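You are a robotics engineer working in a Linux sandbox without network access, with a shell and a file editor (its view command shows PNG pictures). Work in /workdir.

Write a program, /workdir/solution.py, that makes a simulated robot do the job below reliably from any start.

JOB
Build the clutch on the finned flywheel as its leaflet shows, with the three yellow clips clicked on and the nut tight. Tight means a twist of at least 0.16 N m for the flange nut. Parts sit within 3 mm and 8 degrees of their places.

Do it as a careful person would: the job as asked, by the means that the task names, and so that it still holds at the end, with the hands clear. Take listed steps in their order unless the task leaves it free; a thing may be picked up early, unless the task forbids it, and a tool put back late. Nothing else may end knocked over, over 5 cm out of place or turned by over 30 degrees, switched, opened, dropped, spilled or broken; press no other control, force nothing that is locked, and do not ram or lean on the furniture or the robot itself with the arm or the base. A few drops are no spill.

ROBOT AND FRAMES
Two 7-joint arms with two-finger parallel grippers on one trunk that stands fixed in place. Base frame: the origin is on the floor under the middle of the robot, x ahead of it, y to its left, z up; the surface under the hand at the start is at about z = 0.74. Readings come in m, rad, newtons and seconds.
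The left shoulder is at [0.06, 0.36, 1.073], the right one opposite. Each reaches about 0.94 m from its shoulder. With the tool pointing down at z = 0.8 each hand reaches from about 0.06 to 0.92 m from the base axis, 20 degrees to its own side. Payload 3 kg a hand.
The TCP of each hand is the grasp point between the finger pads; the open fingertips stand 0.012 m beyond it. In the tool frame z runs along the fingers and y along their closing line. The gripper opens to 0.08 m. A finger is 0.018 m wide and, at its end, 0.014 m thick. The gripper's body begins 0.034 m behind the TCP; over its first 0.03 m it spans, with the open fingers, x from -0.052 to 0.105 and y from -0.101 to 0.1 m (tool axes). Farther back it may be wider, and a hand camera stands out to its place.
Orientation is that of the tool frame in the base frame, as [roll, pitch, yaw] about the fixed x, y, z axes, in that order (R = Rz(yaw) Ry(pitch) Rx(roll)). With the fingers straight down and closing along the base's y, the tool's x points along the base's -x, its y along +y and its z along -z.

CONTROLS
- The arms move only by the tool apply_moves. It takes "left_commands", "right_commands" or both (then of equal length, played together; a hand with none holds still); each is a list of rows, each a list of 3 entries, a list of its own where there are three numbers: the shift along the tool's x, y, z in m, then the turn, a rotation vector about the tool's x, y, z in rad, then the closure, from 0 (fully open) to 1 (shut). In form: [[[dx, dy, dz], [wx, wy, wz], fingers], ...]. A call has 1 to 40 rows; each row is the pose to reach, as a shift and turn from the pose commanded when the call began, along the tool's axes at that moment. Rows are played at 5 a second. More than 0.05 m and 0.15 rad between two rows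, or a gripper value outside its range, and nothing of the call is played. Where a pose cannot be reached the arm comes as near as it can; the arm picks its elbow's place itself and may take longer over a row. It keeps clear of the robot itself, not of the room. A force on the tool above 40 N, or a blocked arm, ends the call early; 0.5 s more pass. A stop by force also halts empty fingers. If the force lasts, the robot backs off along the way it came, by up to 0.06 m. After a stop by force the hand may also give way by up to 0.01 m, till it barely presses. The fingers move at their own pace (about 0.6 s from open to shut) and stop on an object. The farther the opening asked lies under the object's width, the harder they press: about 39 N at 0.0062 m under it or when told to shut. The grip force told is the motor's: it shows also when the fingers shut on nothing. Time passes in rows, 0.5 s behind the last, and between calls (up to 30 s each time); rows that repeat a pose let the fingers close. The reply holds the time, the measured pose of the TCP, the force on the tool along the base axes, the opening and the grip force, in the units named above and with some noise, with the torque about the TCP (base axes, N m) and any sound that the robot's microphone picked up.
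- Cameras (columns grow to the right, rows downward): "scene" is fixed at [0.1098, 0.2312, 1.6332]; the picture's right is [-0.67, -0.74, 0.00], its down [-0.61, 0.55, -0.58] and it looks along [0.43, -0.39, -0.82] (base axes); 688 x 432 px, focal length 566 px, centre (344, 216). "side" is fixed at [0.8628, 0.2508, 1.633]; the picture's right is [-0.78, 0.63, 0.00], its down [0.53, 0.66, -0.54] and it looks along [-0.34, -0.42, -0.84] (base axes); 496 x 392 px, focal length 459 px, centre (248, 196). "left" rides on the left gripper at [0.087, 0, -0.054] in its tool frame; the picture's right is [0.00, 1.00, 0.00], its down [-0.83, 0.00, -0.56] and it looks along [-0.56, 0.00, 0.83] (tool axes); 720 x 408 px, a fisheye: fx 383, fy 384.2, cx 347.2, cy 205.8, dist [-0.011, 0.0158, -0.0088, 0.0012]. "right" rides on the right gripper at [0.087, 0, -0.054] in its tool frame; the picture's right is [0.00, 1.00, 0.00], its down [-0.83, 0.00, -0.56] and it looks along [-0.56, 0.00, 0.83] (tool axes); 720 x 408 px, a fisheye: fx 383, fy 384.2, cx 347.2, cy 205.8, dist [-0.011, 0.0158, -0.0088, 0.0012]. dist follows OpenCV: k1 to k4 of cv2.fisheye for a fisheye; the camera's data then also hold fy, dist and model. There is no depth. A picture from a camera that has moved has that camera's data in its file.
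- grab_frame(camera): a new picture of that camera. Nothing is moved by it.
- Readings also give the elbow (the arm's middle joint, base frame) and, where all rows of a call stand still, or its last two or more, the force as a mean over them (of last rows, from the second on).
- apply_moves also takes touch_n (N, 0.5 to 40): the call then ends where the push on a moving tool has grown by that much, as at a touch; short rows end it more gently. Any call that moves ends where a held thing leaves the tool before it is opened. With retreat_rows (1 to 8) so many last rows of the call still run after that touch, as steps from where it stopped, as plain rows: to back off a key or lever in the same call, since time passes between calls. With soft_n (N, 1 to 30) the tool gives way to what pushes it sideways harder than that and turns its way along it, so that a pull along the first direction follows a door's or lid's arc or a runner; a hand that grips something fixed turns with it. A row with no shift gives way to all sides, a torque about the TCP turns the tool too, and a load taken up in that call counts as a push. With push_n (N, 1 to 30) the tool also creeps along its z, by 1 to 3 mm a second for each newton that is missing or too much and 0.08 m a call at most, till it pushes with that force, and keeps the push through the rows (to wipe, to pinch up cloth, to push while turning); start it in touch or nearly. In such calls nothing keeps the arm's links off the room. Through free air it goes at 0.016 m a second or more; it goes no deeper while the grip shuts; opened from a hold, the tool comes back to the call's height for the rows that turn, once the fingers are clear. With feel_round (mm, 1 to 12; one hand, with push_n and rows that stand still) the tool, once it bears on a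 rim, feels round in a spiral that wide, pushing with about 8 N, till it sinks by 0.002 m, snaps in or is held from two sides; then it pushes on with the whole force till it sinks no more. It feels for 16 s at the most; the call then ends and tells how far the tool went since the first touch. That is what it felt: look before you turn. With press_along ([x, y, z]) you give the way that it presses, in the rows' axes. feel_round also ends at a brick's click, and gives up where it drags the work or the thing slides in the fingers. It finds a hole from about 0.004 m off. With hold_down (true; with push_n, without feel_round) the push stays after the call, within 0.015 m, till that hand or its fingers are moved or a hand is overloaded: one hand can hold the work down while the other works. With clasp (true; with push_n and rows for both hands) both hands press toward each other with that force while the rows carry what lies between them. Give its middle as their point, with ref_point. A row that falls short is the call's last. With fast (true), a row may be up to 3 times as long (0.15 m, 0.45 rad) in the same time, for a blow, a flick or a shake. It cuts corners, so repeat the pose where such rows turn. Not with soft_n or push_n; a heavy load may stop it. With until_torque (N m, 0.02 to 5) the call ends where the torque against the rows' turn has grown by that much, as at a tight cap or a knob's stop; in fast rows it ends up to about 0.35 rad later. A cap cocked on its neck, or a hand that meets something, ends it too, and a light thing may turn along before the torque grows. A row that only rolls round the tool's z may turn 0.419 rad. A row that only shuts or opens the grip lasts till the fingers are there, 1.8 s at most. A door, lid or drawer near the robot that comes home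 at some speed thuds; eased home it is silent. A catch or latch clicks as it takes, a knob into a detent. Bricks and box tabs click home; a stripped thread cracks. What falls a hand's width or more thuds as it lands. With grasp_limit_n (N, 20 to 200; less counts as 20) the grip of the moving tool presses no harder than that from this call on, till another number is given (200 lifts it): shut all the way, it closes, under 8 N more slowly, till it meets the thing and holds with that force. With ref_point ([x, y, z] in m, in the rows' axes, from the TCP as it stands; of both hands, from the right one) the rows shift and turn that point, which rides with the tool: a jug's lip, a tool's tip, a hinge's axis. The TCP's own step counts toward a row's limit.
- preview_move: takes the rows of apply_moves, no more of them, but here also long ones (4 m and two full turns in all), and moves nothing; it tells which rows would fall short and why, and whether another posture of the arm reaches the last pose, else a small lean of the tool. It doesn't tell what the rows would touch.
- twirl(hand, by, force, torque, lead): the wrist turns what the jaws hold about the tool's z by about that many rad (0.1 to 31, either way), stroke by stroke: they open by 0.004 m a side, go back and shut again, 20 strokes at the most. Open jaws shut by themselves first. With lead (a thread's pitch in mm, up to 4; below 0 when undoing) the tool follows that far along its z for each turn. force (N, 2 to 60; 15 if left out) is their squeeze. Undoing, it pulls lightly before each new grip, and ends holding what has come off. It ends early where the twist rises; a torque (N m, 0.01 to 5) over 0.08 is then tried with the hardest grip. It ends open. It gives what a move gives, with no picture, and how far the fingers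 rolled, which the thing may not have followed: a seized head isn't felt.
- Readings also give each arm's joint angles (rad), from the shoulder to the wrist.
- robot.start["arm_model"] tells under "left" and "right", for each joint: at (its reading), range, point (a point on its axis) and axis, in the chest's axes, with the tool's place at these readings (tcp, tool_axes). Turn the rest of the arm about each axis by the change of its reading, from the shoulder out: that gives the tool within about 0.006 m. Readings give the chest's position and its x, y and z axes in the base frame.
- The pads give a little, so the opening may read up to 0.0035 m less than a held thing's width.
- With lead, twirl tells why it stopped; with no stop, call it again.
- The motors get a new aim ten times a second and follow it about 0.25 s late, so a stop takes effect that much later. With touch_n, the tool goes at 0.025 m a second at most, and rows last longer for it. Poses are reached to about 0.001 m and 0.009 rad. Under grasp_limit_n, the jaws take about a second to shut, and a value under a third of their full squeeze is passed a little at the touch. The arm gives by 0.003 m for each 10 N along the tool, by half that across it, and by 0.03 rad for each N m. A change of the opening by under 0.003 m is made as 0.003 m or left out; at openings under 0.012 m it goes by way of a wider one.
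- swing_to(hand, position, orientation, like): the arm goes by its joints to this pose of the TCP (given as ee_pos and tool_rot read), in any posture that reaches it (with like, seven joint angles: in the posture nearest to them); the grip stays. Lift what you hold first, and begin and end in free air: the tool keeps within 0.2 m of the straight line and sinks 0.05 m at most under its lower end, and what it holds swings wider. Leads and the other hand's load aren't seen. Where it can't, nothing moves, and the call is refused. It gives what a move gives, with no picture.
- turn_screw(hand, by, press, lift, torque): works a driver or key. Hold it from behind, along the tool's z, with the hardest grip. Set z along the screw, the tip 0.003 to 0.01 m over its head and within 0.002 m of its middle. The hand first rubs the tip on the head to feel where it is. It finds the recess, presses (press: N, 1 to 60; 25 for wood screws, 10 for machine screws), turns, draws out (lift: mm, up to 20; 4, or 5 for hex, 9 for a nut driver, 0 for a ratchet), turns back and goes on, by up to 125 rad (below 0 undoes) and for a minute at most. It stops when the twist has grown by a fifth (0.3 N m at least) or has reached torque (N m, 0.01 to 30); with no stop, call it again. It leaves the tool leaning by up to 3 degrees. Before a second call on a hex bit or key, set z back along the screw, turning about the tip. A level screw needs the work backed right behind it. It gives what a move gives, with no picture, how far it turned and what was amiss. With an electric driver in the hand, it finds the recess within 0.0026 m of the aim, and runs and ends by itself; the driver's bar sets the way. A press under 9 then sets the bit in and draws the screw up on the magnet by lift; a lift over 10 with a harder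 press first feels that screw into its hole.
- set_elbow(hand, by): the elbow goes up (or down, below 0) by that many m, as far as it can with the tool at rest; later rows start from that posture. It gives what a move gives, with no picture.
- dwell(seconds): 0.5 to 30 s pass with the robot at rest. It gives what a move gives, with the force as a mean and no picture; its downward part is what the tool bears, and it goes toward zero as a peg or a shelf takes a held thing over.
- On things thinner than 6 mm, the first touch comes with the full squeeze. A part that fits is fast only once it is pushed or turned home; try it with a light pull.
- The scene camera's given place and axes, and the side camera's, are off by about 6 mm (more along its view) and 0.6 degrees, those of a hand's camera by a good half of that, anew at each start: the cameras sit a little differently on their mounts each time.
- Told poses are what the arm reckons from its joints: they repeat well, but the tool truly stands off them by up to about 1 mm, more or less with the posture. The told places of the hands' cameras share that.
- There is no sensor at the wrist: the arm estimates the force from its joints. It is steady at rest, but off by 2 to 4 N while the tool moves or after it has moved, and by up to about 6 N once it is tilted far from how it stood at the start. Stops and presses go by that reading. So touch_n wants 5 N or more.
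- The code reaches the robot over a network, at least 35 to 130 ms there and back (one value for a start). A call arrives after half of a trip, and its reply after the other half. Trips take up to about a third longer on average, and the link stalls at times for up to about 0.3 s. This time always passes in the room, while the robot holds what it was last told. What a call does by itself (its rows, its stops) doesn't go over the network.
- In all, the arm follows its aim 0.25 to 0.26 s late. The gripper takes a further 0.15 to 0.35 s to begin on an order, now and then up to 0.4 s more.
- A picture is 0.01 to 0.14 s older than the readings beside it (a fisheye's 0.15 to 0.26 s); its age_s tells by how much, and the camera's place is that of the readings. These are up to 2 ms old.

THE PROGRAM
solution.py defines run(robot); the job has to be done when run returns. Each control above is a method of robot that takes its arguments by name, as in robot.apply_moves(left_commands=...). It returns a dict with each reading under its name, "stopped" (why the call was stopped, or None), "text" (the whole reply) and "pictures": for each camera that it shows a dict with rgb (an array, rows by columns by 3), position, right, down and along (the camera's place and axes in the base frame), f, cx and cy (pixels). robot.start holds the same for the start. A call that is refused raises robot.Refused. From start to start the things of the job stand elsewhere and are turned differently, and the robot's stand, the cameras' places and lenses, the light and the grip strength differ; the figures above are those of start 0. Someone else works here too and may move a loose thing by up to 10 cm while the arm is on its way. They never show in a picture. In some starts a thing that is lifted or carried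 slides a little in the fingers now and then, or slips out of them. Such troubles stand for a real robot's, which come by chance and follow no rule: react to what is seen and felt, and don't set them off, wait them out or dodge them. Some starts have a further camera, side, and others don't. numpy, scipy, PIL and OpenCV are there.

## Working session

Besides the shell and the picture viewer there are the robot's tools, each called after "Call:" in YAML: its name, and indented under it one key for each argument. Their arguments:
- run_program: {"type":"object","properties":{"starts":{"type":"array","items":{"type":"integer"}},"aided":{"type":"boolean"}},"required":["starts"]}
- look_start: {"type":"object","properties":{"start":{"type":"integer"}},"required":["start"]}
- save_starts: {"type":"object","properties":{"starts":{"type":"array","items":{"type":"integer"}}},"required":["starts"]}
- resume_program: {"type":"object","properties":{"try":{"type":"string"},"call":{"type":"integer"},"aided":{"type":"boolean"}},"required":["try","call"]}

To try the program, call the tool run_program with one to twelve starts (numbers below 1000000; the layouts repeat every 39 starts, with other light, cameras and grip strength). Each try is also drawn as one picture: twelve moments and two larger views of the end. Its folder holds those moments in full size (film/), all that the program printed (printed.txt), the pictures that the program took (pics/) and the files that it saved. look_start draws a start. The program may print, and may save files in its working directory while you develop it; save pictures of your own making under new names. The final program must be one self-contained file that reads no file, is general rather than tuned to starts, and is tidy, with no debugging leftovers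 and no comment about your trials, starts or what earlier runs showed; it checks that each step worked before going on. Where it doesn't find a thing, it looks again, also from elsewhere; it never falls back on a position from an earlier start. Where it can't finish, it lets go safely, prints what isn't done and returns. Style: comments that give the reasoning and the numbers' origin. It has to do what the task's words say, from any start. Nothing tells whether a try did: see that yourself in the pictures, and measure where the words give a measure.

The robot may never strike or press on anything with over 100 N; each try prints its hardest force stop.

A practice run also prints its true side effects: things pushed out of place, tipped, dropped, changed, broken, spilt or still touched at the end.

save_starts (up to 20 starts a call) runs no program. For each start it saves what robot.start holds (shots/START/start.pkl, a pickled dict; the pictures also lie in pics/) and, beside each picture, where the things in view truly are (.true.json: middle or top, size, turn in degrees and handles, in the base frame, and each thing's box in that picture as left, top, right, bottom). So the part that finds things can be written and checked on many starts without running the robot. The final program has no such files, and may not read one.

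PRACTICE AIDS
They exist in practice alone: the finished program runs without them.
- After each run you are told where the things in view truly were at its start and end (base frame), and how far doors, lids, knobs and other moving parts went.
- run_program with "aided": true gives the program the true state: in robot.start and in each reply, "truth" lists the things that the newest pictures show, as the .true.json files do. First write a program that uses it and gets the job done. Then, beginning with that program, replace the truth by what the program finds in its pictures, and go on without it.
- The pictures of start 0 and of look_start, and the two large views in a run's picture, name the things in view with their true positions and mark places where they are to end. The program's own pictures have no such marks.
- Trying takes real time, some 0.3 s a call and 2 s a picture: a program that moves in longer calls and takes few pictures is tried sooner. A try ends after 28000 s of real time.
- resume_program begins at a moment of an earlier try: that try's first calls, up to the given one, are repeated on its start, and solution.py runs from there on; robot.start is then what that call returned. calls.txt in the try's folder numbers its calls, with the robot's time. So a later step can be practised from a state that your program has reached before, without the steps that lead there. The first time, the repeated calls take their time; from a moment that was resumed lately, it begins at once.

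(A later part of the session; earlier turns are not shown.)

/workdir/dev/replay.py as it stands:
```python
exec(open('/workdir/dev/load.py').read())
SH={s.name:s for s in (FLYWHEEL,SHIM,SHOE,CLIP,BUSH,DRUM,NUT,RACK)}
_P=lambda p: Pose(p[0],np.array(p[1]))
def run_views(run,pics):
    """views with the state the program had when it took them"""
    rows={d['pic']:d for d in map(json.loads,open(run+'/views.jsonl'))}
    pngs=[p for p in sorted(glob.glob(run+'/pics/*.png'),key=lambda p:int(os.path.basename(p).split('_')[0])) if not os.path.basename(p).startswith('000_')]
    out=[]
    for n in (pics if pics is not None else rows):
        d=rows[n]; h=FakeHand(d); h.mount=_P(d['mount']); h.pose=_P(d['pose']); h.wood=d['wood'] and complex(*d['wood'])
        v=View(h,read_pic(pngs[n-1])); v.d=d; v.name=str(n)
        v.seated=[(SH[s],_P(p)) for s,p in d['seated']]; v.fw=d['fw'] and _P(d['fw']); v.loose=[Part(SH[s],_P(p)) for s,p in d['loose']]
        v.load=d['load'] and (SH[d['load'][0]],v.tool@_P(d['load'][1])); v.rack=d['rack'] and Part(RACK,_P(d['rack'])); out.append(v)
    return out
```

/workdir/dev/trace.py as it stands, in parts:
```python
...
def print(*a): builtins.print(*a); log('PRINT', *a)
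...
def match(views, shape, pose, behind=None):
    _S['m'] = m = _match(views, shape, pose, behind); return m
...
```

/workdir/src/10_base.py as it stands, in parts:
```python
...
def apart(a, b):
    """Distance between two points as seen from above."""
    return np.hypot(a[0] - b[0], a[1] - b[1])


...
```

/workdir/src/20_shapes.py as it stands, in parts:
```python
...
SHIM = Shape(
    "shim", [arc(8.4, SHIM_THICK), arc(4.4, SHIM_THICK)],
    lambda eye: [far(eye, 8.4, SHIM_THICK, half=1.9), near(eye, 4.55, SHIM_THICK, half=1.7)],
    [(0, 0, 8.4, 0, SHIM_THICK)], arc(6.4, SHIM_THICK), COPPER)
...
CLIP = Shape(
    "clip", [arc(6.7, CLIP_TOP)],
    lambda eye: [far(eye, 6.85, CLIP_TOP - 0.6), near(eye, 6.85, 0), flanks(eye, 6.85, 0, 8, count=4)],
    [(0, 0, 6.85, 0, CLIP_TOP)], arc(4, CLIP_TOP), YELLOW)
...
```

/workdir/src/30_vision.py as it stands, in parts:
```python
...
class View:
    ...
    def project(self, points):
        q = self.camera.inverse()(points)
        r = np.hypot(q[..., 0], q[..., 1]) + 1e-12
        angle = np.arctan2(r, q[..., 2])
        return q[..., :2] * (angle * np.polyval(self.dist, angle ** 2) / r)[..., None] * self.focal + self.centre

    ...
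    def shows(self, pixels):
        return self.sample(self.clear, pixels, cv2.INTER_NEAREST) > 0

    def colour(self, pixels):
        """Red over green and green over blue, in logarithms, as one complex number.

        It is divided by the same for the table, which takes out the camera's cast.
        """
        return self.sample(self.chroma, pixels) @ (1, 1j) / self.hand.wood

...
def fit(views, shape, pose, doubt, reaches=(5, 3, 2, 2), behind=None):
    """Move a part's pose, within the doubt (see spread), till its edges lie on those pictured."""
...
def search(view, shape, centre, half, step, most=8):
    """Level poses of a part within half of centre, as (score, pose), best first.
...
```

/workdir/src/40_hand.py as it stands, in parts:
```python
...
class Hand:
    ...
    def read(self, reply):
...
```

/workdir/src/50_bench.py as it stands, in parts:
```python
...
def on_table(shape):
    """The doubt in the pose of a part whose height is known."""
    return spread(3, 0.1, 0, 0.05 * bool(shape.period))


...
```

View /workdir/tmp/a.png

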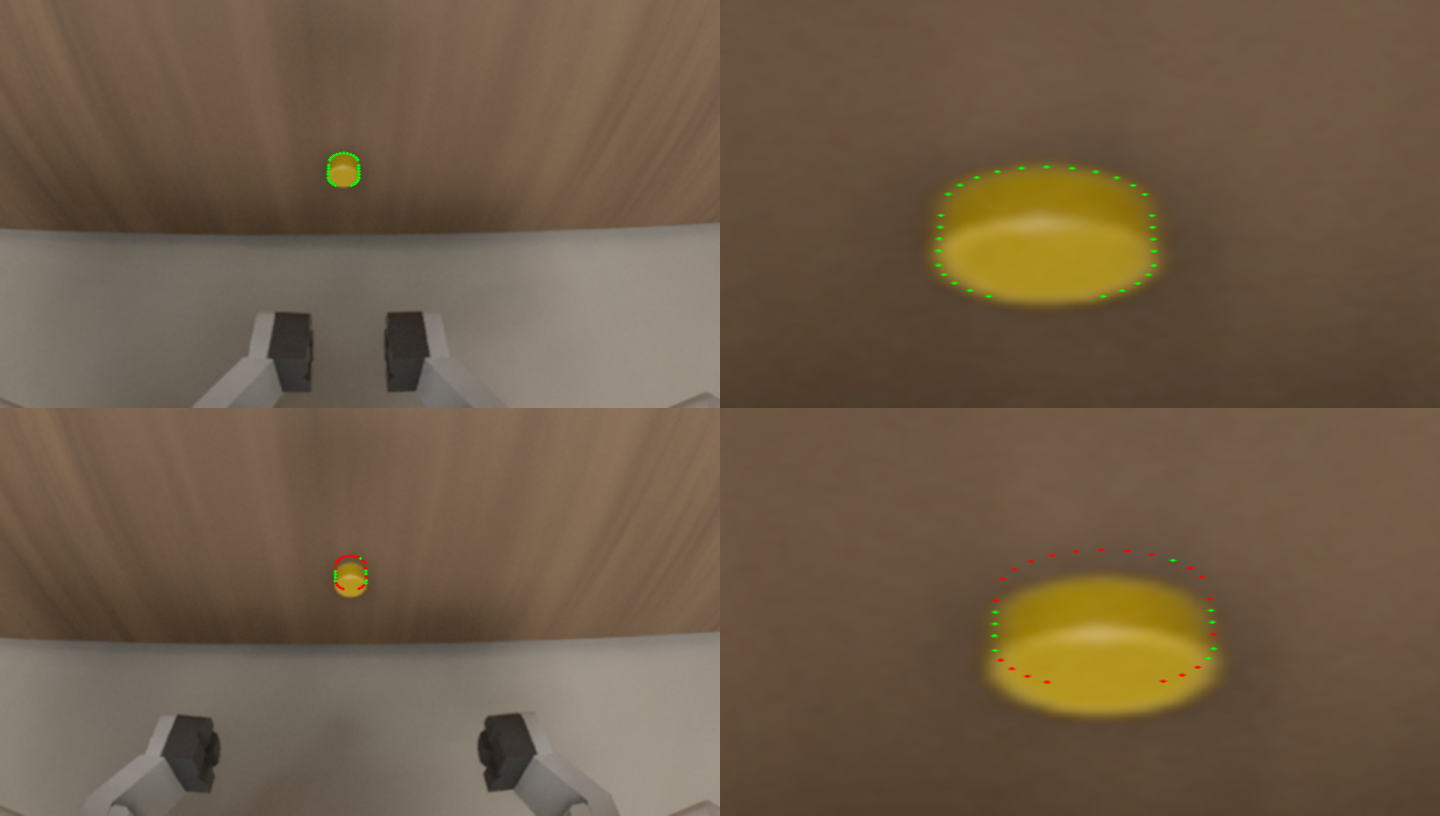

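```bash
cd /workdir; cat > tmp/k2.py <<'E'
exec(open('/workdir/dev/replay.py').read())
import collections
names={'pivot clip':CLIP,'copper shim':SHIM}
for run in sorted(glob.glob('runs/0[23]*_start*')):
    if not os.path.exists(run+'/views.jsonl') or not os.path.exists(run+'/pics'): continue
    try: vs=run_views(run,None) if sum(1 for _ in open(run+'/views.jsonl'))<60 else None
    except Exception as e: print(run,'err',e); continue
    rows=[json.loads(l) for l in open(run+'/views.jsonl')]
    acc=collections.defaultdict(list)
    for d in rows[12::2]:
        if not d['wood']: continue
        try: v=run_views(run,[d['pic']])[0]
        except Exception: break
        items=[(p.shape,p.pose) for p in v.loose if apart(p.middle,v.tool.pos)<0.06 and not v.load]+[(s,v.fw@p) for s,p in v.seated if s is CLIP]
        for sh,p in items:
            p=fit([v],sh,p,on_table(sh))
            if match([v],sh,p)>0.75:
                px=v.project(p(sh.skin)); c=v.colour(px)[v.shows(px)]
                if len(c)>3: acc[sh.name].append(np.median(c.real)+1j*np.median(c.imag))
    print(run,{k:(len(x),np.round(min(x,key=abs),1),np.round(max(x,key=abs),1)) for k,x in acc.items()})
E
timeout 500 python3 tmp/k2.py 2>&1 | sed 's/np.complex128//g' | cut -c1-330
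```

```text
runs/021_start40 {}
runs/021_start46 {}
runs/022_start40 {'shim': (15, (1.7-0.1j), (2.2-0.1j)), 'shoe': (7, (0j), (0.1+0j)), 'clip': (5, (2.6+1.5j), (3+1.9j))}
runs/022_start46 {'shim': (17, (1.4-0j), (2.2-0.1j)), 'shoe': (6, (0.2-0j), (0.2-0j)), 'drum': (4, (0.2-0j), (0.2-0j)), 'bush': (8, (1.8+0.8j), (1.9+0.8j)), 'clip': (1, (3.5+2.3j), (3.5+2.3j))}
runs/024_start42 {'shim': (1, (2.1-0.2j), (2.1-0.2j))}
runs/024_start43 {'shim': (2, (2.2-0.2j), (2.3-0.2j))}
runs/025_start42 {'shim': (1, (2.1-0.2j), (2.1-0.2j))}
runs/025_start43 {'shim': (1, (2.3-0.2j), (2.3-0.2j))}
runs/026_start40 {}
runs/027_start40 {'shim': (5, (1.9-0.2j), (2.2-0.1j))}
runs/028_start41 {'clip': (29, (0.6+0.1j), (4.3+3.4j)), 'shim': (7, (1.9-0.1j), (2.5-0j)), 'drum': (2, (-0-0.1j), (0.1-0.1j)), 'shoe': (3, (-0-0.1j), (0.1-0.1j)), 'bush': (1, (2.5+1.3j), (2.5+1.3j)), 'nut': (1, (0.3+0j), (0.3+0j))}
runs/028_start44 {'shim': (5, (2.2-0.1j), (2.3-0.1j)), 'shoe': (4, (0.2-0j), (0.4+0j)), 'clip': (34, (0.3+0j), (4.1+2.6j)), 'bush': (1, (2.5+1j), (2.5+1j)), 'drum': (1, (0.3-0j), (0.3-0j))}
runs/029_start44 {}
runs/030_start44 {}
runs/031_start44 {}
runs/032_start40 {'shim': (4, (1.8-0.2j), (2.3-0.1j)), 'shoe': (15, (0j), (0.4+0j)), 'clip': (1, (2.6+1.6j), (2.6+1.6j))}
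runs/032_start41 {'shim': (5, (2.4-0.1j), (2.5-0j)), 'shoe': (3, (-0-0.1j), (0.1-0.1j)), 'clip': (21, (2.5+1.8j), (3.7+2.9j)), 'drum': (5, (-0-0.1j), (-0-0.1j))}
runs/032_start44 {'shim': (7, (1.9-0.2j), (2.3-0.1j)), 'shoe': (5, (0.2-0j), (0.4+0j)), 'clip': (18, (2.8+1.5j), (4.4+2.8j)), 'bush': (1, (2.5+1j), (2.5+1j)), 'drum': (1, (0.4+0j), (0.4+0j)), 'nut': (1, (0.5+0.1j), (0.5+0.1j))}
runs/032_start46 {'shim': (6, (1.4+0.1j), (2.1-0.1j)), 'shoe': (5, (0.2-0j), (0.2-0j)), 'drum': (3, (0.2-0j), (0.2-0j)), 'bush': (3, (1.9+0.8j), (1.9+0.8j))}
```

```bash
cd /workdir; for r in runs/0[23]*_start4[06]; do echo == $r; grep -n 'left the tool\|  take\|Setback' $r/log.txt 2>/dev/null | sed 's/  */ /g' | cut -c1-150; done | head -120
```

```text
== runs/021_start40
== runs/021_start46
== runs/022_start40
66: 53 64 take shim [595.4 -5.6 15. ] y0.0 t0.00 right yaw 3.14 lean 0.00 feel 0
107: 80 91 PRINT Setback 1: the shim did not go onto its pin.
119: 88 106 PRINT Setback 2: stopped in row 9 (right hand): the arm was blocked (forearm on something outside); the commanded pose is now the measured
177: 132 161 take shim [551.1 -99.6 0.1] y0.0 t0.00 right yaw 0.00 lean 0.00 feel 1
210: 153 184 PRINT Setback 3: the shim did not go onto its pin.
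222: 161 200 PRINT Setback 4: stopped in row 10 (right hand): the arm was blocked; the commanded pose is now the measured one.
227: 163 204 PRINT Setback 5: stopped in row 4 (right hand): the arm was blocked (forearm on something outside); the commanded pose is now the measure
284: 207 259 take shim [550.4 -99.1 0.1] y0.0 t0.00 right yaw 0.00 lean 0.00 feel 1
296: 217 271 . r [549.2 -99.1 97.7] o0.0 F [0.0, -0.1, -2.2] Tz -0.18 ['hardest press of base, trunk or arm so far: 107 N', 'stopped in row 4 (right h
297: 217 271 PRINT Setback 6: the shim has left the fingers.
301: 218 274 PRINT Setback 7: stopped in row 10 (right hand): the arm was blocked; the commanded pose is now the measured one.
306: 220 276 PRINT Setback 8: stopped in row 2 (right hand): the arm was blocked; the commanded pose is now the measured one.
311: 222 278 PRINT Setback 9: stopped in row 3 (right hand): the arm was blocked; the commanded pose is now the measured one.
316: 224 281 PRINT Setback 10: stopped in row 2 (right hand): the arm was blocked; the commanded pose is now the measured one.
374: 269 334 take shim [542.5 -98.2 0.1] y0.0 t0.00 right yaw 0.00 lean 0.00 feel 1
408: 291 359 PRINT Setback 11: the shim did not go onto its pin.
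472: 341 425 take shim [ 549.8 -100.4 0.1] y0.0 t0.00 right yaw 0.00 lean 0.00 feel 1
480: 349 436 . r [ 549.8 -101. 27. ] o0.0 F [-0.1, 0.3, -0.2] Tz -0.2 ['hardest press of base, trunk or arm so far: 107 N', 'stopped in row 5 (right h
481: 349 436 PRINT Setback 12: the shim has left the fingers.
487: 352 441 PRINT Setback 13: stopped in row 10 (right hand): the arm was blocked; the commanded pose is now the measured one.
546: 397 496 take shim [549.9 -92.5 0.1] y0.0 t0.00 right yaw 0.00 lean 0.00 feel 1
561: 409 510 . r [649.3 -97.2 97.6] o0.0 F [-1.6, 0.5, -0.5] Tz -0.06 ['hardest press of base, trunk or arm so far: 107 N', 'stopped in row 5 (right h
562: 409 510 PRINT Setback 14: the shim has left the fingers.
== runs/022_start46
65: 52 65 take shim [601.8 7.7 6. ] y0.0 t0.00 right yaw 1.57 lean 0.00 feel 1
81: 65 82 . r [ 638. -113.9 96.2] o0.0 F [-0.1, -1.4, 1.0] Tz 0.0 ['stopped in row 5 (right hand): the held thing left the tool; the commanded pose is
82: 65 82 PRINT Setback 1: the shim has left the fingers.
88: 68 88 PRINT Setback 2: stopped in row 10 (right hand): the arm was blocked (forearm on something outside); the commanded pose is now the measured 
141: 108 141 take shim [595.1 40. 14.5] y0.0 t0.00 right yaw -0.00 lean 0.00 feel 0
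179: 134 169 PRINT Setback 3: the shim did not go onto its pin.
193: 144 187 PRINT Setback 4: stopped in row 7 (right hand): the arm was blocked (forearm on something outside); the commanded pose is now the measure
198: 146 190 PRINT Setback 5: stopped in row 3 (right hand): the arm was blocked (forearm on something outside); the commanded pose is now the measure
203: 148 192 PRINT Setback 6: stopped in row 3 (right hand): the arm was blocked; the commanded pose is now the measured one.
260: 192 248 take shim [ 541.2 -179.8 -0.5] y0.0 t0.00 right yaw 0.26 lean 0.00 feel 1
320: 231 290 take shim [594.9 84.7 14.5] y0.0 t0.00 right yaw 1.57 lean 0.00 feel 1
352: 251 312 PRINT Setback 7: the shim did not go onto its pin.
364: 259 326 PRINT Setback 8: stopped in row 7 (right hand): the force on the tool passed its limit at 62 N (the readings are from after the stop); th
415: 299 376 take shim [ 539.8 -180.2 -0.5] y0.0 t0.00 right yaw 0.26 lean 0.00 feel 1
448: 321 400 PRINT Setback 9: the shim did not go onto its pin.
504: 365 460 take shim [ 540.6 -179.7 -0.5] y0.0 t0.00 right yaw 0.26 lean 0.00 feel 1
512: 373 471 . r [ 538.7 -179.7 24.4] o0.0 F [-1.8, -1.7, -0.5] Tz -0.14 ['hardest press of base, trunk or arm so far: 85 N', 'stopped in row 4 (right
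513: 373 471 PRINT Setback 10: the shim has left the fingers.
565: 414 524 take shim [ 543.6 -178.2 -0.5] y0.0 t0.00 right yaw 0.79 lean 0.00 feel 1
603: 438 548 PRINT Setback 11: the shim did not go onto its pin.
661: 483 609 take shim [ 545. -177.6 -0.5] y0.0 t0.00 right yaw 0.79 lean 0.00 feel 1
693: 504 631 PRINT Setback 12: the shim did not go onto its pin.
751: 550 693 take shim [ 540.2 -179.1 -0.5] y0.0 t0.00 right yaw 0.79 lean 0.00 feel 1
766: 563 710 . r [ 540.5 -179.8 97. ] o0.0 F [0.1, -2.4, -0.2] Tz 0.04 ['heard: thud', 'hardest press of base, trunk or arm so far: 85 N', 'stopped in
767: 563 710 PRINT Setback 13: the shim has left the fingers.
816: 601 759 take shim [ 547.8 -178.6 -0.5] y0.0 t0.00 right yaw 0.26 lean 0.00 feel 1
854: 625 783 PRINT Setback 14: the shim did not go onto its pin.
== runs/023_start40
== runs/026_start40
8: 10 116 . r [ 550.9 -100.3 72.5] o0.0 F [-0.5, 0.7, -1.7] Tz -0.12 e-260 ['stopped in row 4 (right hand): the held thing left the tool; the commande
74: 76 221 . r [ 529.2 -100.1 17.3] o0.0 F [-0.1, 0.1, 0.4] Tz 0.0 e-246 ['stopped in row 5 (right hand): the held thing left the tool; the commanded 
88: 90 239 . r [ 531.1 -100.1 96.8] o8.6 F [0.2, 0.0, -0.6] Tz -0.09 e-266 swing ['heard: thud', 'stopped (right hand): the held thing left the tool; 
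== runs/027_start40
38: 49 168 . r [594.3 86.7 100.1] o1.0 F [0.1, -1.3, -0.2] Tz -0.13 e-183 swing ['stopped (right hand): the held thing left the tool; the commanded po
55: 70 193 . r [582.1 86.1 100.2] o0.0 F [-0.2, -0.3, -1.0] Tz -0.12 e-185 swing ['stopped (right hand): the held thing left the tool; the commanded p
82: 98 228 . r [549.7 -99.6 100. ] o0.0 F [-2.0, -0.7, -1.2] Tz -0.03 e-267 swing ['stopped (right hand): the held thing left the tool; the commanded 
97: 116 251 . r [522.7 -99.3 100.3] o8.6 F [-1.7, 0.2, 0.2] Tz -0.05 e-270 swing ['stopped (right hand): the held thing left the tool; the commanded p
== runs/032_start40
57: 62 70 take shim [594.9 -5.4 15. ] y0.0 t0.00 right yaw 3.14 lean 0.00 feel 0
96: 90 104 take shim [595.6 55.5 6. ] y0.0 t0.00 right yaw 1.57 lean 0.00 feel 1
143: 125 140 take shim [595. 86.4 15. ] y0.0 t0.00 right yaw 0.00 lean 0.00 feel 0
182: 153 173 take shoe [677.4 148.6 0. ] y179.8 t0.00 right yaw 0.55 lean 0.00 feel 0
194: 164 185 . r [658.7 133. 101.2] o40.6 F [-0.9, -0.2, -1.8] Tz -0.16 e-162 ['stopped in row 4 (right hand): the held thing left the tool; the comma
195: 164 185 PRINT Setback 1: the shoe has left the fingers.
239: 211 238 PRINT Setback 2: the shoe is not on the flywheel.
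285: 259 295 take shoe [673.8 154.1 0.1] y-167.1 t0.00 left yaw -0.55 lean 0.00 feel 0
292: 266 304 PRINT Setback 3: the jaws closed to 21.8 mm on the shoe.
343: 318 367 take shoe [673.5 152.6 0.1] y-169.3 t0.00 left yaw -0.58 lean 0.00 feel 0
350: 325 376 PRINT Setback 4: the jaws closed to 21.8 mm on the shoe.
395: 373 431 take shoe [673.1 151.6 0.1] y-170.6 t0.00 right yaw 0.72 lean 0.00 feel 0
472: 430 486 take shoe [763.2 201. 0.1] y98.9 t0.00 left yaw -0.86 lean -0.30 feel 0
497: 450 516 take shoe [ 511. -104.4 0.1] y-2.1 t0.00 right yaw 0.52 lean 0.00 feel 0
537: 478 544 take shoe [494.7 227.3 0.1] y-79.5 t0.00 right yaw 0.98 lean 0.00 feel 0
544: 485 552 PRINT Setback 5: the jaws closed to 21.8 mm on the shoe.
591: 534 610 take shoe [496.2 226.8 0.1] y-80.9 t0.00 right yaw 0.96 lean 0.00 feel 0
598: 541 620 PRINT Setback 6: the jaws closed to 21.8 mm on the shoe.
== runs/032_start46
57: 62 72 take shim [601.7 8.2 6. ] y0.0 t0.00 right yaw 1.57 lean 0.00 feel 1
110: 102 117 take shim [595. 39.4 15. ] y0.0 t0.00 right yaw -0.00 lean 0.00 feel 0
149: 130 147 take shim [595.2 84.9 15. ] y0.0 t0.00 right yaw 1.57 lean 0.00 feel 1
163: 143 161 . r [ 634.9 -142.8 95.6] o0.0 F [-0.1, -1.3, 1.0] Tz -0.07 e-281 swing ['stopped (right hand): the held thing left the tool; the commande
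164: 143 161 PRINT Setback 1: the shim has left the fingers.
214: 193 217 take shoe [719.9 6.3 -0.5] y56.3 t0.00 right yaw 1.54 lean 0.00 feel 0
227: 205 231 . r [652.4 -84.8 102.3] o0.0 F [0.9, -2.3, 0.8] Tz -0.09 e-256 swing ['stopped (right hand): the held thing left the tool; the commanded 
228: 205 231 PRINT Setback 2: the shoe has left the fingers.
272: 252 283 PRINT Setback 3: the shoe is not on the flywheel.
316: 299 338 take shoe [617.6 144.2 -0.5] y-139.4 t0.00 right yaw 1.27 lean 0.00 feel 0
411: 370 400 PRINT Setback 4: the shoe does not go home.
464: 423 455 PRINT Setback 5: the shoe does not go home.
517: 476 511 PRINT Setback 6: the shoe does not go home.
```

```bash
cd /workdir; grep -n 'lower -> 1[0-9]' runs/032_start4*/log.txt | cut -c1-80; awk '$1>=395 && $1<=412' runs/032_start40/log.txt | sed 's/  */ /g' | cut -c1-200
```

```text
runs/032_start40/log.txt:429: 401   457   lower -> 14.7
runs/032_start46/log.txt:350: 327   365   lower -> 14.8
runs/032_start46/log.txt:365: 337   374   lower -> 14.4
 396 453 look -> pic 104 yaw -0.56 lean 0.00 elbow [ 0.29 -0.25 1.28]
 396 453 load shoe [-0.7 1.6 16.8] shift [-0. -0. 0.] tilt 0.01 m0.97 TRUTH-est [ 1. -0. -0.] tilt 0
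 396 453 measure_flywheel -> [ 653.9 -105.4 0.1] y116.5 t0.00 m0.91
 397 454 . r [631.9 -96.1 59.5] o50.5 F [0.0, -1.2, -1.2] Tz -0.07 e-250 
 398 455 . r [631.8 -95.8 59.2] o50.5 F [-0.5, -0.5, -0.5] Tz -0.06 e-250 
 400 456 look -> pic 105 yaw -0.56 lean 0.00 elbow [ 0.29 -0.25 1.28]
 400 456 load shoe [-0.7 1.6 16.8] shift [ 0. -0. -0.] tilt 0.01 m0.95 TRUTH-est [ 1. -1. -0.] tilt 1
 400 456 measure_flywheel -> [ 654.4 -105.5 0.2] y116.6 t0.00 m0.87
 400 456 line_up -> goal [631.7 -95.9 38.2] off [ 0.1 0.1 21. ]
 401 457 . r [631.5 -95.5 55.4] o50.5 F [0.8, -0.7, 0.2] Tz -0.02 e-250 {'touch_n': 6} ['stopped in row 5 (right hand): the force on the tool changed by as much as was asked; the commanded pose now l'
 401 457 lower -> 14.7
 401 457 line_up 
 402 458 . r [631.5 -95.7 101.7] o50.5 F [0.2, -0.4, -1.8] Tz -0.18 e-260 
 403 459 . r [ 644.9 -103.6 101.5] o50.5 F [-0.7, 1.0, -1.6] Tz -0.08 e-261 swing 
 405 460 look -> pic 106 yaw -0.55 lean -0.00 elbow [ 0.28 -0.26 1.29]
 405 460 load shoe [-0.7 1.6 16.8] shift [-0. -0. 0.] tilt 0.01 m0.95 TRUTH-est [ 1. -0. -0.] tilt 0
 405 460 measure_flywheel -> [ 654. -105.5 0.1] y116.4 t0.00 m0.87
 406 461 . r [630.6 -95.9 101.6] o50.5 F [0.5, 0.3, -1.2] Tz -0.12 e-259 
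 407 462 . r [631.8 -95.9 67.4] o50.5 F [-1.0, -0.4, -0.2] Tz 0.01 e-253 
 408 463 . r [631.2 -95.4 59.6] o50.5 F [0.1, -0.2, 1.3] Tz 0.04 e-251 {'touch_n': 8} 
 409 464 . r [632. -96.2 59. ] o50.5 F [-1.1, 0.3, 0.5] Tz -0.02 e-251 
 410 465 . r [631.3 -95.3 59.1] o50.5 F [0.0, -0.1, 0.5] Tz 0.03 e-251 
 412 466 look -> pic 107 yaw -0.56 lean -0.00 elbow [ 0.29 -0.25 1.28]
 412 466 load shoe [-0.6 1.6 16.8] shift [ 0.1 -0. -0.1] tilt 0.01 m0.95 TRUTH-est [ 0. -1. -0.] tilt 0
 412 466 measure_flywheel -> [ 654.4 -105.4 0.2] y116.8 t0.00 m0.91
```

```bash
cd /workdir; L=$(grep -n 'pull_tight' runs/032_start44/log.txt | head -1 | cut -d: -f1); sed -n "$((L-4)),\$p" runs/032_start44/log.txt | sed 's/  */ /g' | cut -c1-190 | head -70
```

```text
 555 717 measure_flywheel -> [ 525.9 -196.2 0.4] y107.1 t0.00 m0.72
 555 717 find_on_seat -> nut [ 0.1 -0.2 2. ] y-82.3 t0.01 m0.93 TRUTH-est [-0. 0. -0.] tilt 0
 556 719 . r [ 525.9 -196.5 82. ] o29.5 F [-0.3, 0.0, -0.2] Tz -0.11 e-305 
 557 720 . r [ 525.9 -196.5 82. ] o18.5 F [-0.4, -0.4, 0.0] Tz -0.14 e-305 
 557 720 pull_tight -0.09
 558 731 . r [ 526.3 -196.2 81. ] o18.5 F [-5.5, -1.2, 13.6] Tz 0.04 e-229 {'push_n': 12, 'until_torque': 0.28} 
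 560 732 look -> pic 120 yaw -0.84 lean 0.00 elbow [ 0.2 -0.23 1.34]
 560 732 measure_flywheel -> [ 526.2 -196.1 0.6] y105.6 t0.00 m0.78
 561 735 . r [ 526.4 -196.2 81. ] o18.5 F [-4.5, -2.4, 14.1] Tz -0.1 e-223 {'push_n': 12} 
 563 736 look -> pic 121 yaw -1.04 lean 0.00 elbow [ 0.2 -0.22 1.34]
 563 736 measure_flywheel -> [ 526.3 -196. 0.6] y85.0 t0.00 m0.92
 564 738 . r [ 526.5 -196.2 81. ] o18.5 F [-4.5, -2.8, 14.5] Tz -0.04 e-224 
 565 739 . r [ 526.5 -196.2 81. ] o18.5 F [-1.4, -1.6, 3.9] Tz -0.04 e-224 
 565 739 PRINT 0.0 -0.35977916696549883
 565 739 pull_tight -> False
 566 740 . r [ 526.5 -196.2 81. ] o29.5 F [-0.7, -0.8, 1.1] Tz -0.02 e-224 
 567 744 . r [ 526.3 -195.7 80.8] o29.5 F [-1.2, -0.5, 0.7] Tz -0.04 e-314 
 569 745 look -> pic 122 yaw 3.16 lean -0.00 elbow [ 0.23 -0.31 1.35]
 569 745 measure_flywheel -> [ 526.4 -196.1 0.5] y85.1 t0.00 m0.84
 569 745 find_on_seat -> nut [ 0. -0.1 1. ] y-55.3 t0.01 m0.87 TRUTH-est [ 0. 0. -0.] tilt 0
 570 746 . r [ 526.3 -196. 80.7] o29.5 F [-1.3, -0.6, -0.5] Tz -0.08 e-314 
 571 748 . r [ 526.3 -196. 80.7] o18.6 F [-1.2, -0.7, -0.5] Tz -0.07 e-314 
 571 748 pull_tight -0.08
 572 756 . r [ 526.8 -196.1 79.7] o18.5 F [-4.6, -1.8, 12.0] Tz 0.1 e-238 {'push_n': 12, 'until_torque': 0.28} 
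 574 757 truth new copper shim [0.53, -0.17, 0.761] -167.0 0
 574 757 look -> pic 123 yaw -0.75 lean 0.00 elbow [ 0.2 -0.24 1.34]
 574 757 measure_flywheel -> [ 526.7 -196.1 0.6] y85.1 t0.00 m0.94
 575 760 . r [ 526.9 -196.1 79.7] o18.5 F [-4.4, -1.8, 14.4] Tz -0.03 e-234 {'push_n': 12} 
 577 761 look -> pic 124 yaw -0.95 lean -0.00 elbow [ 0.2 -0.23 1.34]
 577 761 measure_flywheel -> [ 527. -196. 0.5] y84.9 t0.00 m0.93
 578 762 . r [ 527. -196.1 79.6] o18.5 F [-3.9, -1.6, 14.2] Tz -0.03 e-234 
 579 764 . r [ 527. -196.1 79.6] o18.5 F [2.9, -0.2, 3.9] Tz -0.05 e-234 
 579 764 PRINT 0.05 -0.003583498619470493
 579 764 pull_tight -> False
 580 765 . r [ 526.8 -196.1 79.7] o29.5 F [-0.9, -0.5, 0.7] Tz -0.02 e-234 
 581 768 . r [ 526.4 -197.2 79.5] o29.5 F [-1.1, -1.1, -0.4] Tz -0.11 e-322 
 583 769 look -> pic 125 yaw 3.25 lean -0.00 elbow [ 0.24 -0.32 1.35]
 583 769 measure_flywheel -> [ 526.8 -196.1 0.5] y85.0 t0.00 m0.91
 583 769 find_on_seat -> nut [ 0.1 -0. 0.1] y-49.4 t0.00 m0.92 TRUTH-est [ 0. 0. -1.] tilt 0
 584 771 . r [ 527.6 -195.3 79.7] o29.5 F [-0.4, 0.2, -1.0] Tz -0.12 e-323 
 585 772 . r [ 527.6 -195.6 79.6] o18.5 F [-0.6, 0.4, -0.8] Tz -0.13 e-323 
 585 772 pull_tight -0.09
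 586 775 . r [ 527.5 -195.6 79.4] o18.5 F [-0.8, -0.9, 1.4] Tz 0.02 e-318 {'push_n': 12, 'until_torque': 0.28} ['stopped in row 10 (right hand): the torque grew by the amount asked; the comm
 588 776 look -> pic 126 yaw 2.95 lean 0.00 elbow [ 0.23 -0.32 1.34]
 588 776 measure_flywheel -> [ 526.8 -195.7 0.4] y86.7 t0.00 m0.87
 589 779 . r [ 529.4 -195.2 79.1] o18.6 F [-0.2, -1.6, 10.2] Tz 0.19 e-314 {'push_n': 12} 
 591 780 truth new copper shim [0.534, -0.17, 0.761] -173.0 0
 591 780 look -> pic 127 yaw 2.75 lean 0.00 elbow [ 0.24 -0.31 1.34]
 591 780 measure_flywheel -> [ 528.7 -195.1 0.4] y79.0 t0.00 m0.82
 592 782 . r [ 529.4 -195.3 79.1] o18.6 F [-0.7, 0.5, 10.5] Tz -0.04 e-314 
 593 782 . r [ 529.4 -195.3 79.1] o18.6 F [1.2, 1.0, 5.5] Tz 0.0 e-314 
 593 782 PRINT 0.23 -0.1348571774933216
 593 782 pull_tight -> True
 594 785 . r [ 529.4 -195.3 79.1] o29.6 F [-0.4, -0.8, 0.7] Tz -0.09 e-314 
 595 786 . r [ 527.9 -195.4 93.9] o29.6 F [0.6, -0.3, -1.0] Tz -0.2 e-316 
 595 786 PRINT The clutch is built.
 596 790 . r [ 380. -360. 309.8] o29.6 F [0.3, -0.8, 1.6] Tz -0.2 e-358 swing 
```

```bash
cd /workdir; cat runs/032_start4*/log.txt runs/028_start4*/log.txt | grep ' load ' | python3 -c "
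import sys,re,collections,numpy as np
d=collections.defaultdict(list)
for l in sys.stdin:
    m=re.search(r'load (\w+) .*shift \[(.*?)\] tilt ([\d.]+) m([\d.]+)',l); d[m[1]].append((float(m[4]),float(m[3]),np.abs(np.array(m[2].split(),float)).max()))
for k,v in d.items():
    v=np.array(v); print(k,len(v),'match',np.percentile(v[:,0],[0,10,50]).round(2),'tilt',np.percentile(v[:,1],[50,90,100]).round(2),'shift',np.percentile(v[:,2],[50,90,100]).round(1))
"; grep -h 'find_on_seat' runs/032_start44/log.txt | sed 's/  */ /g' | cut -c1-100
```

```text
shim 71 match [0.84 0.9  0.95] tilt [0.01 0.01 0.02] shift [0.1 0.2 0.3]
shoe 72 match [0.75 0.83 0.93] tilt [0.01 0.02 0.02] shift [0.1 0.6 0.8]
clip 44 match [0.53 0.55 0.6 ] tilt [0.01 0.01 0.01] shift [0.1 0.2 0.3]
bush 11 match [0.88 0.88 0.95] tilt [0.01 0.01 0.01] shift [0.1 0.2 0.3]
drum 10 match [0.69 0.74 0.76] tilt [0.02 0.02 0.02] shift [0.2 0.8 1. ]
nut 8 match [0.91 0.92 0.94] tilt [0.01 0.01 0.01] shift [0.1 0.3 0.5]
 139 177 find_on_seat -> shim [-0.4 -0.1 1.5] y0.0 t0.00 m0.85 TRUTH-est [ 0. 0. -1.] tilt 0
 174 216 find_on_seat -> shim [-0.3 -0.1 0. ] y-0.0 t0.00 m0.92 TRUTH-est [0. 0. 0.] tilt 0
 202 249 find_on_seat -> shim [ 0.4 -0.2 0.6] y0.0 t0.00 m1.00 TRUTH-est [-0. 0. -1.] tilt 0
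 231 286 find_on_seat -> shoe [ 0.1 -0.1 0.6] y-0.0 t0.01 m0.95 TRUTH-est [ 1. -0. 0.] tilt 0
 259 317 find_on_seat -> shoe [-0.1 -0.2 0.4] y0.5 t0.01 m0.94 TRUTH-est [ 0. 2. -0.] tilt 0
 313 390 find_on_seat -> shoe [-0.1 -0.1 0.2] y0.2 t0.01 m0.92 TRUTH-est [-1. 1. 0.] tilt 0
 344 428 find_on_seat -> clip [-0.1 0.2 0.5] y-0.0 t0.00 m0.94 TRUTH-est [ 0. 0. -1.] tilt 0
 377 472 find_on_seat -> clip [-0.4 -0.1 0.6] y0.0 t0.01 m0.97 TRUTH-est [ 0. 0. -1.] tilt 0
 419 521 find_on_seat -> clip [0.2 0.2 1.2] y-0.0 t0.00 m1.00 TRUTH-est [-0. -0. -2.] tilt 0
 448 556 find_on_seat -> bush [0.2 0.2 0.5] y-0.0 t0.00 m0.75 TRUTH-est [ 0. 0. -1.] tilt 0
 481 598 find_on_seat -> drum [ 0.5 -0.2 0.4] y-88.7 t0.00 m0.91 TRUTH-est [-0. 0. -0.] tilt 0
 512 644 find_on_seat -> nut [ 0.2 -0.3 7.4] y-76.2 t0.00 m0.90 TRUTH-est [-0. 0. -1.] tilt 0
 520 658 find_on_seat -> nut [ 0.2 -0.1 6. ] y-74.4 t0.00 m0.98 TRUTH-est [-0. 1. -0.] tilt 0
 527 670 find_on_seat -> nut [ 0.2 -0. 5.3] y-76.0 t0.00 m0.95 TRUTH-est [ 0. 1. -1.] tilt 0
 534 682 find_on_seat -> nut [ 0.2 -0.1 4.4] y-74.4 t0.00 m0.91 TRUTH-est [-0. 0. 0.] tilt 0
 541 694 find_on_seat -> nut [ 0.2 -0.1 3.6] y-80.4 t0.01 m0.76 TRUTH-est [-0. -0. 0.] tilt 0
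 548 706 find_on_seat -> nut [-0. 0. 2.6] y-83.3 t0.01 m0.82 TRUTH-est [-1. 1. 0.] tilt 0
 555 717 find_on_seat -> nut [ 0.1 -0.2 2. ] y-82.3 t0.01 m0.93 TRUTH-est [-0. 0. -0.] tilt 0
 569 745 find_on_seat -> nut [ 0. -0.1 1. ] y-55.3 t0.01 m0.87 TRUTH-est [ 0. 0. -0.] tilt 0
 583 769 find_on_seat -> nut [ 0.1 -0. 0.1] y-49.4 t0.00 m0.92 TRUTH-est [ 0. 0. -1.] tilt 0
```

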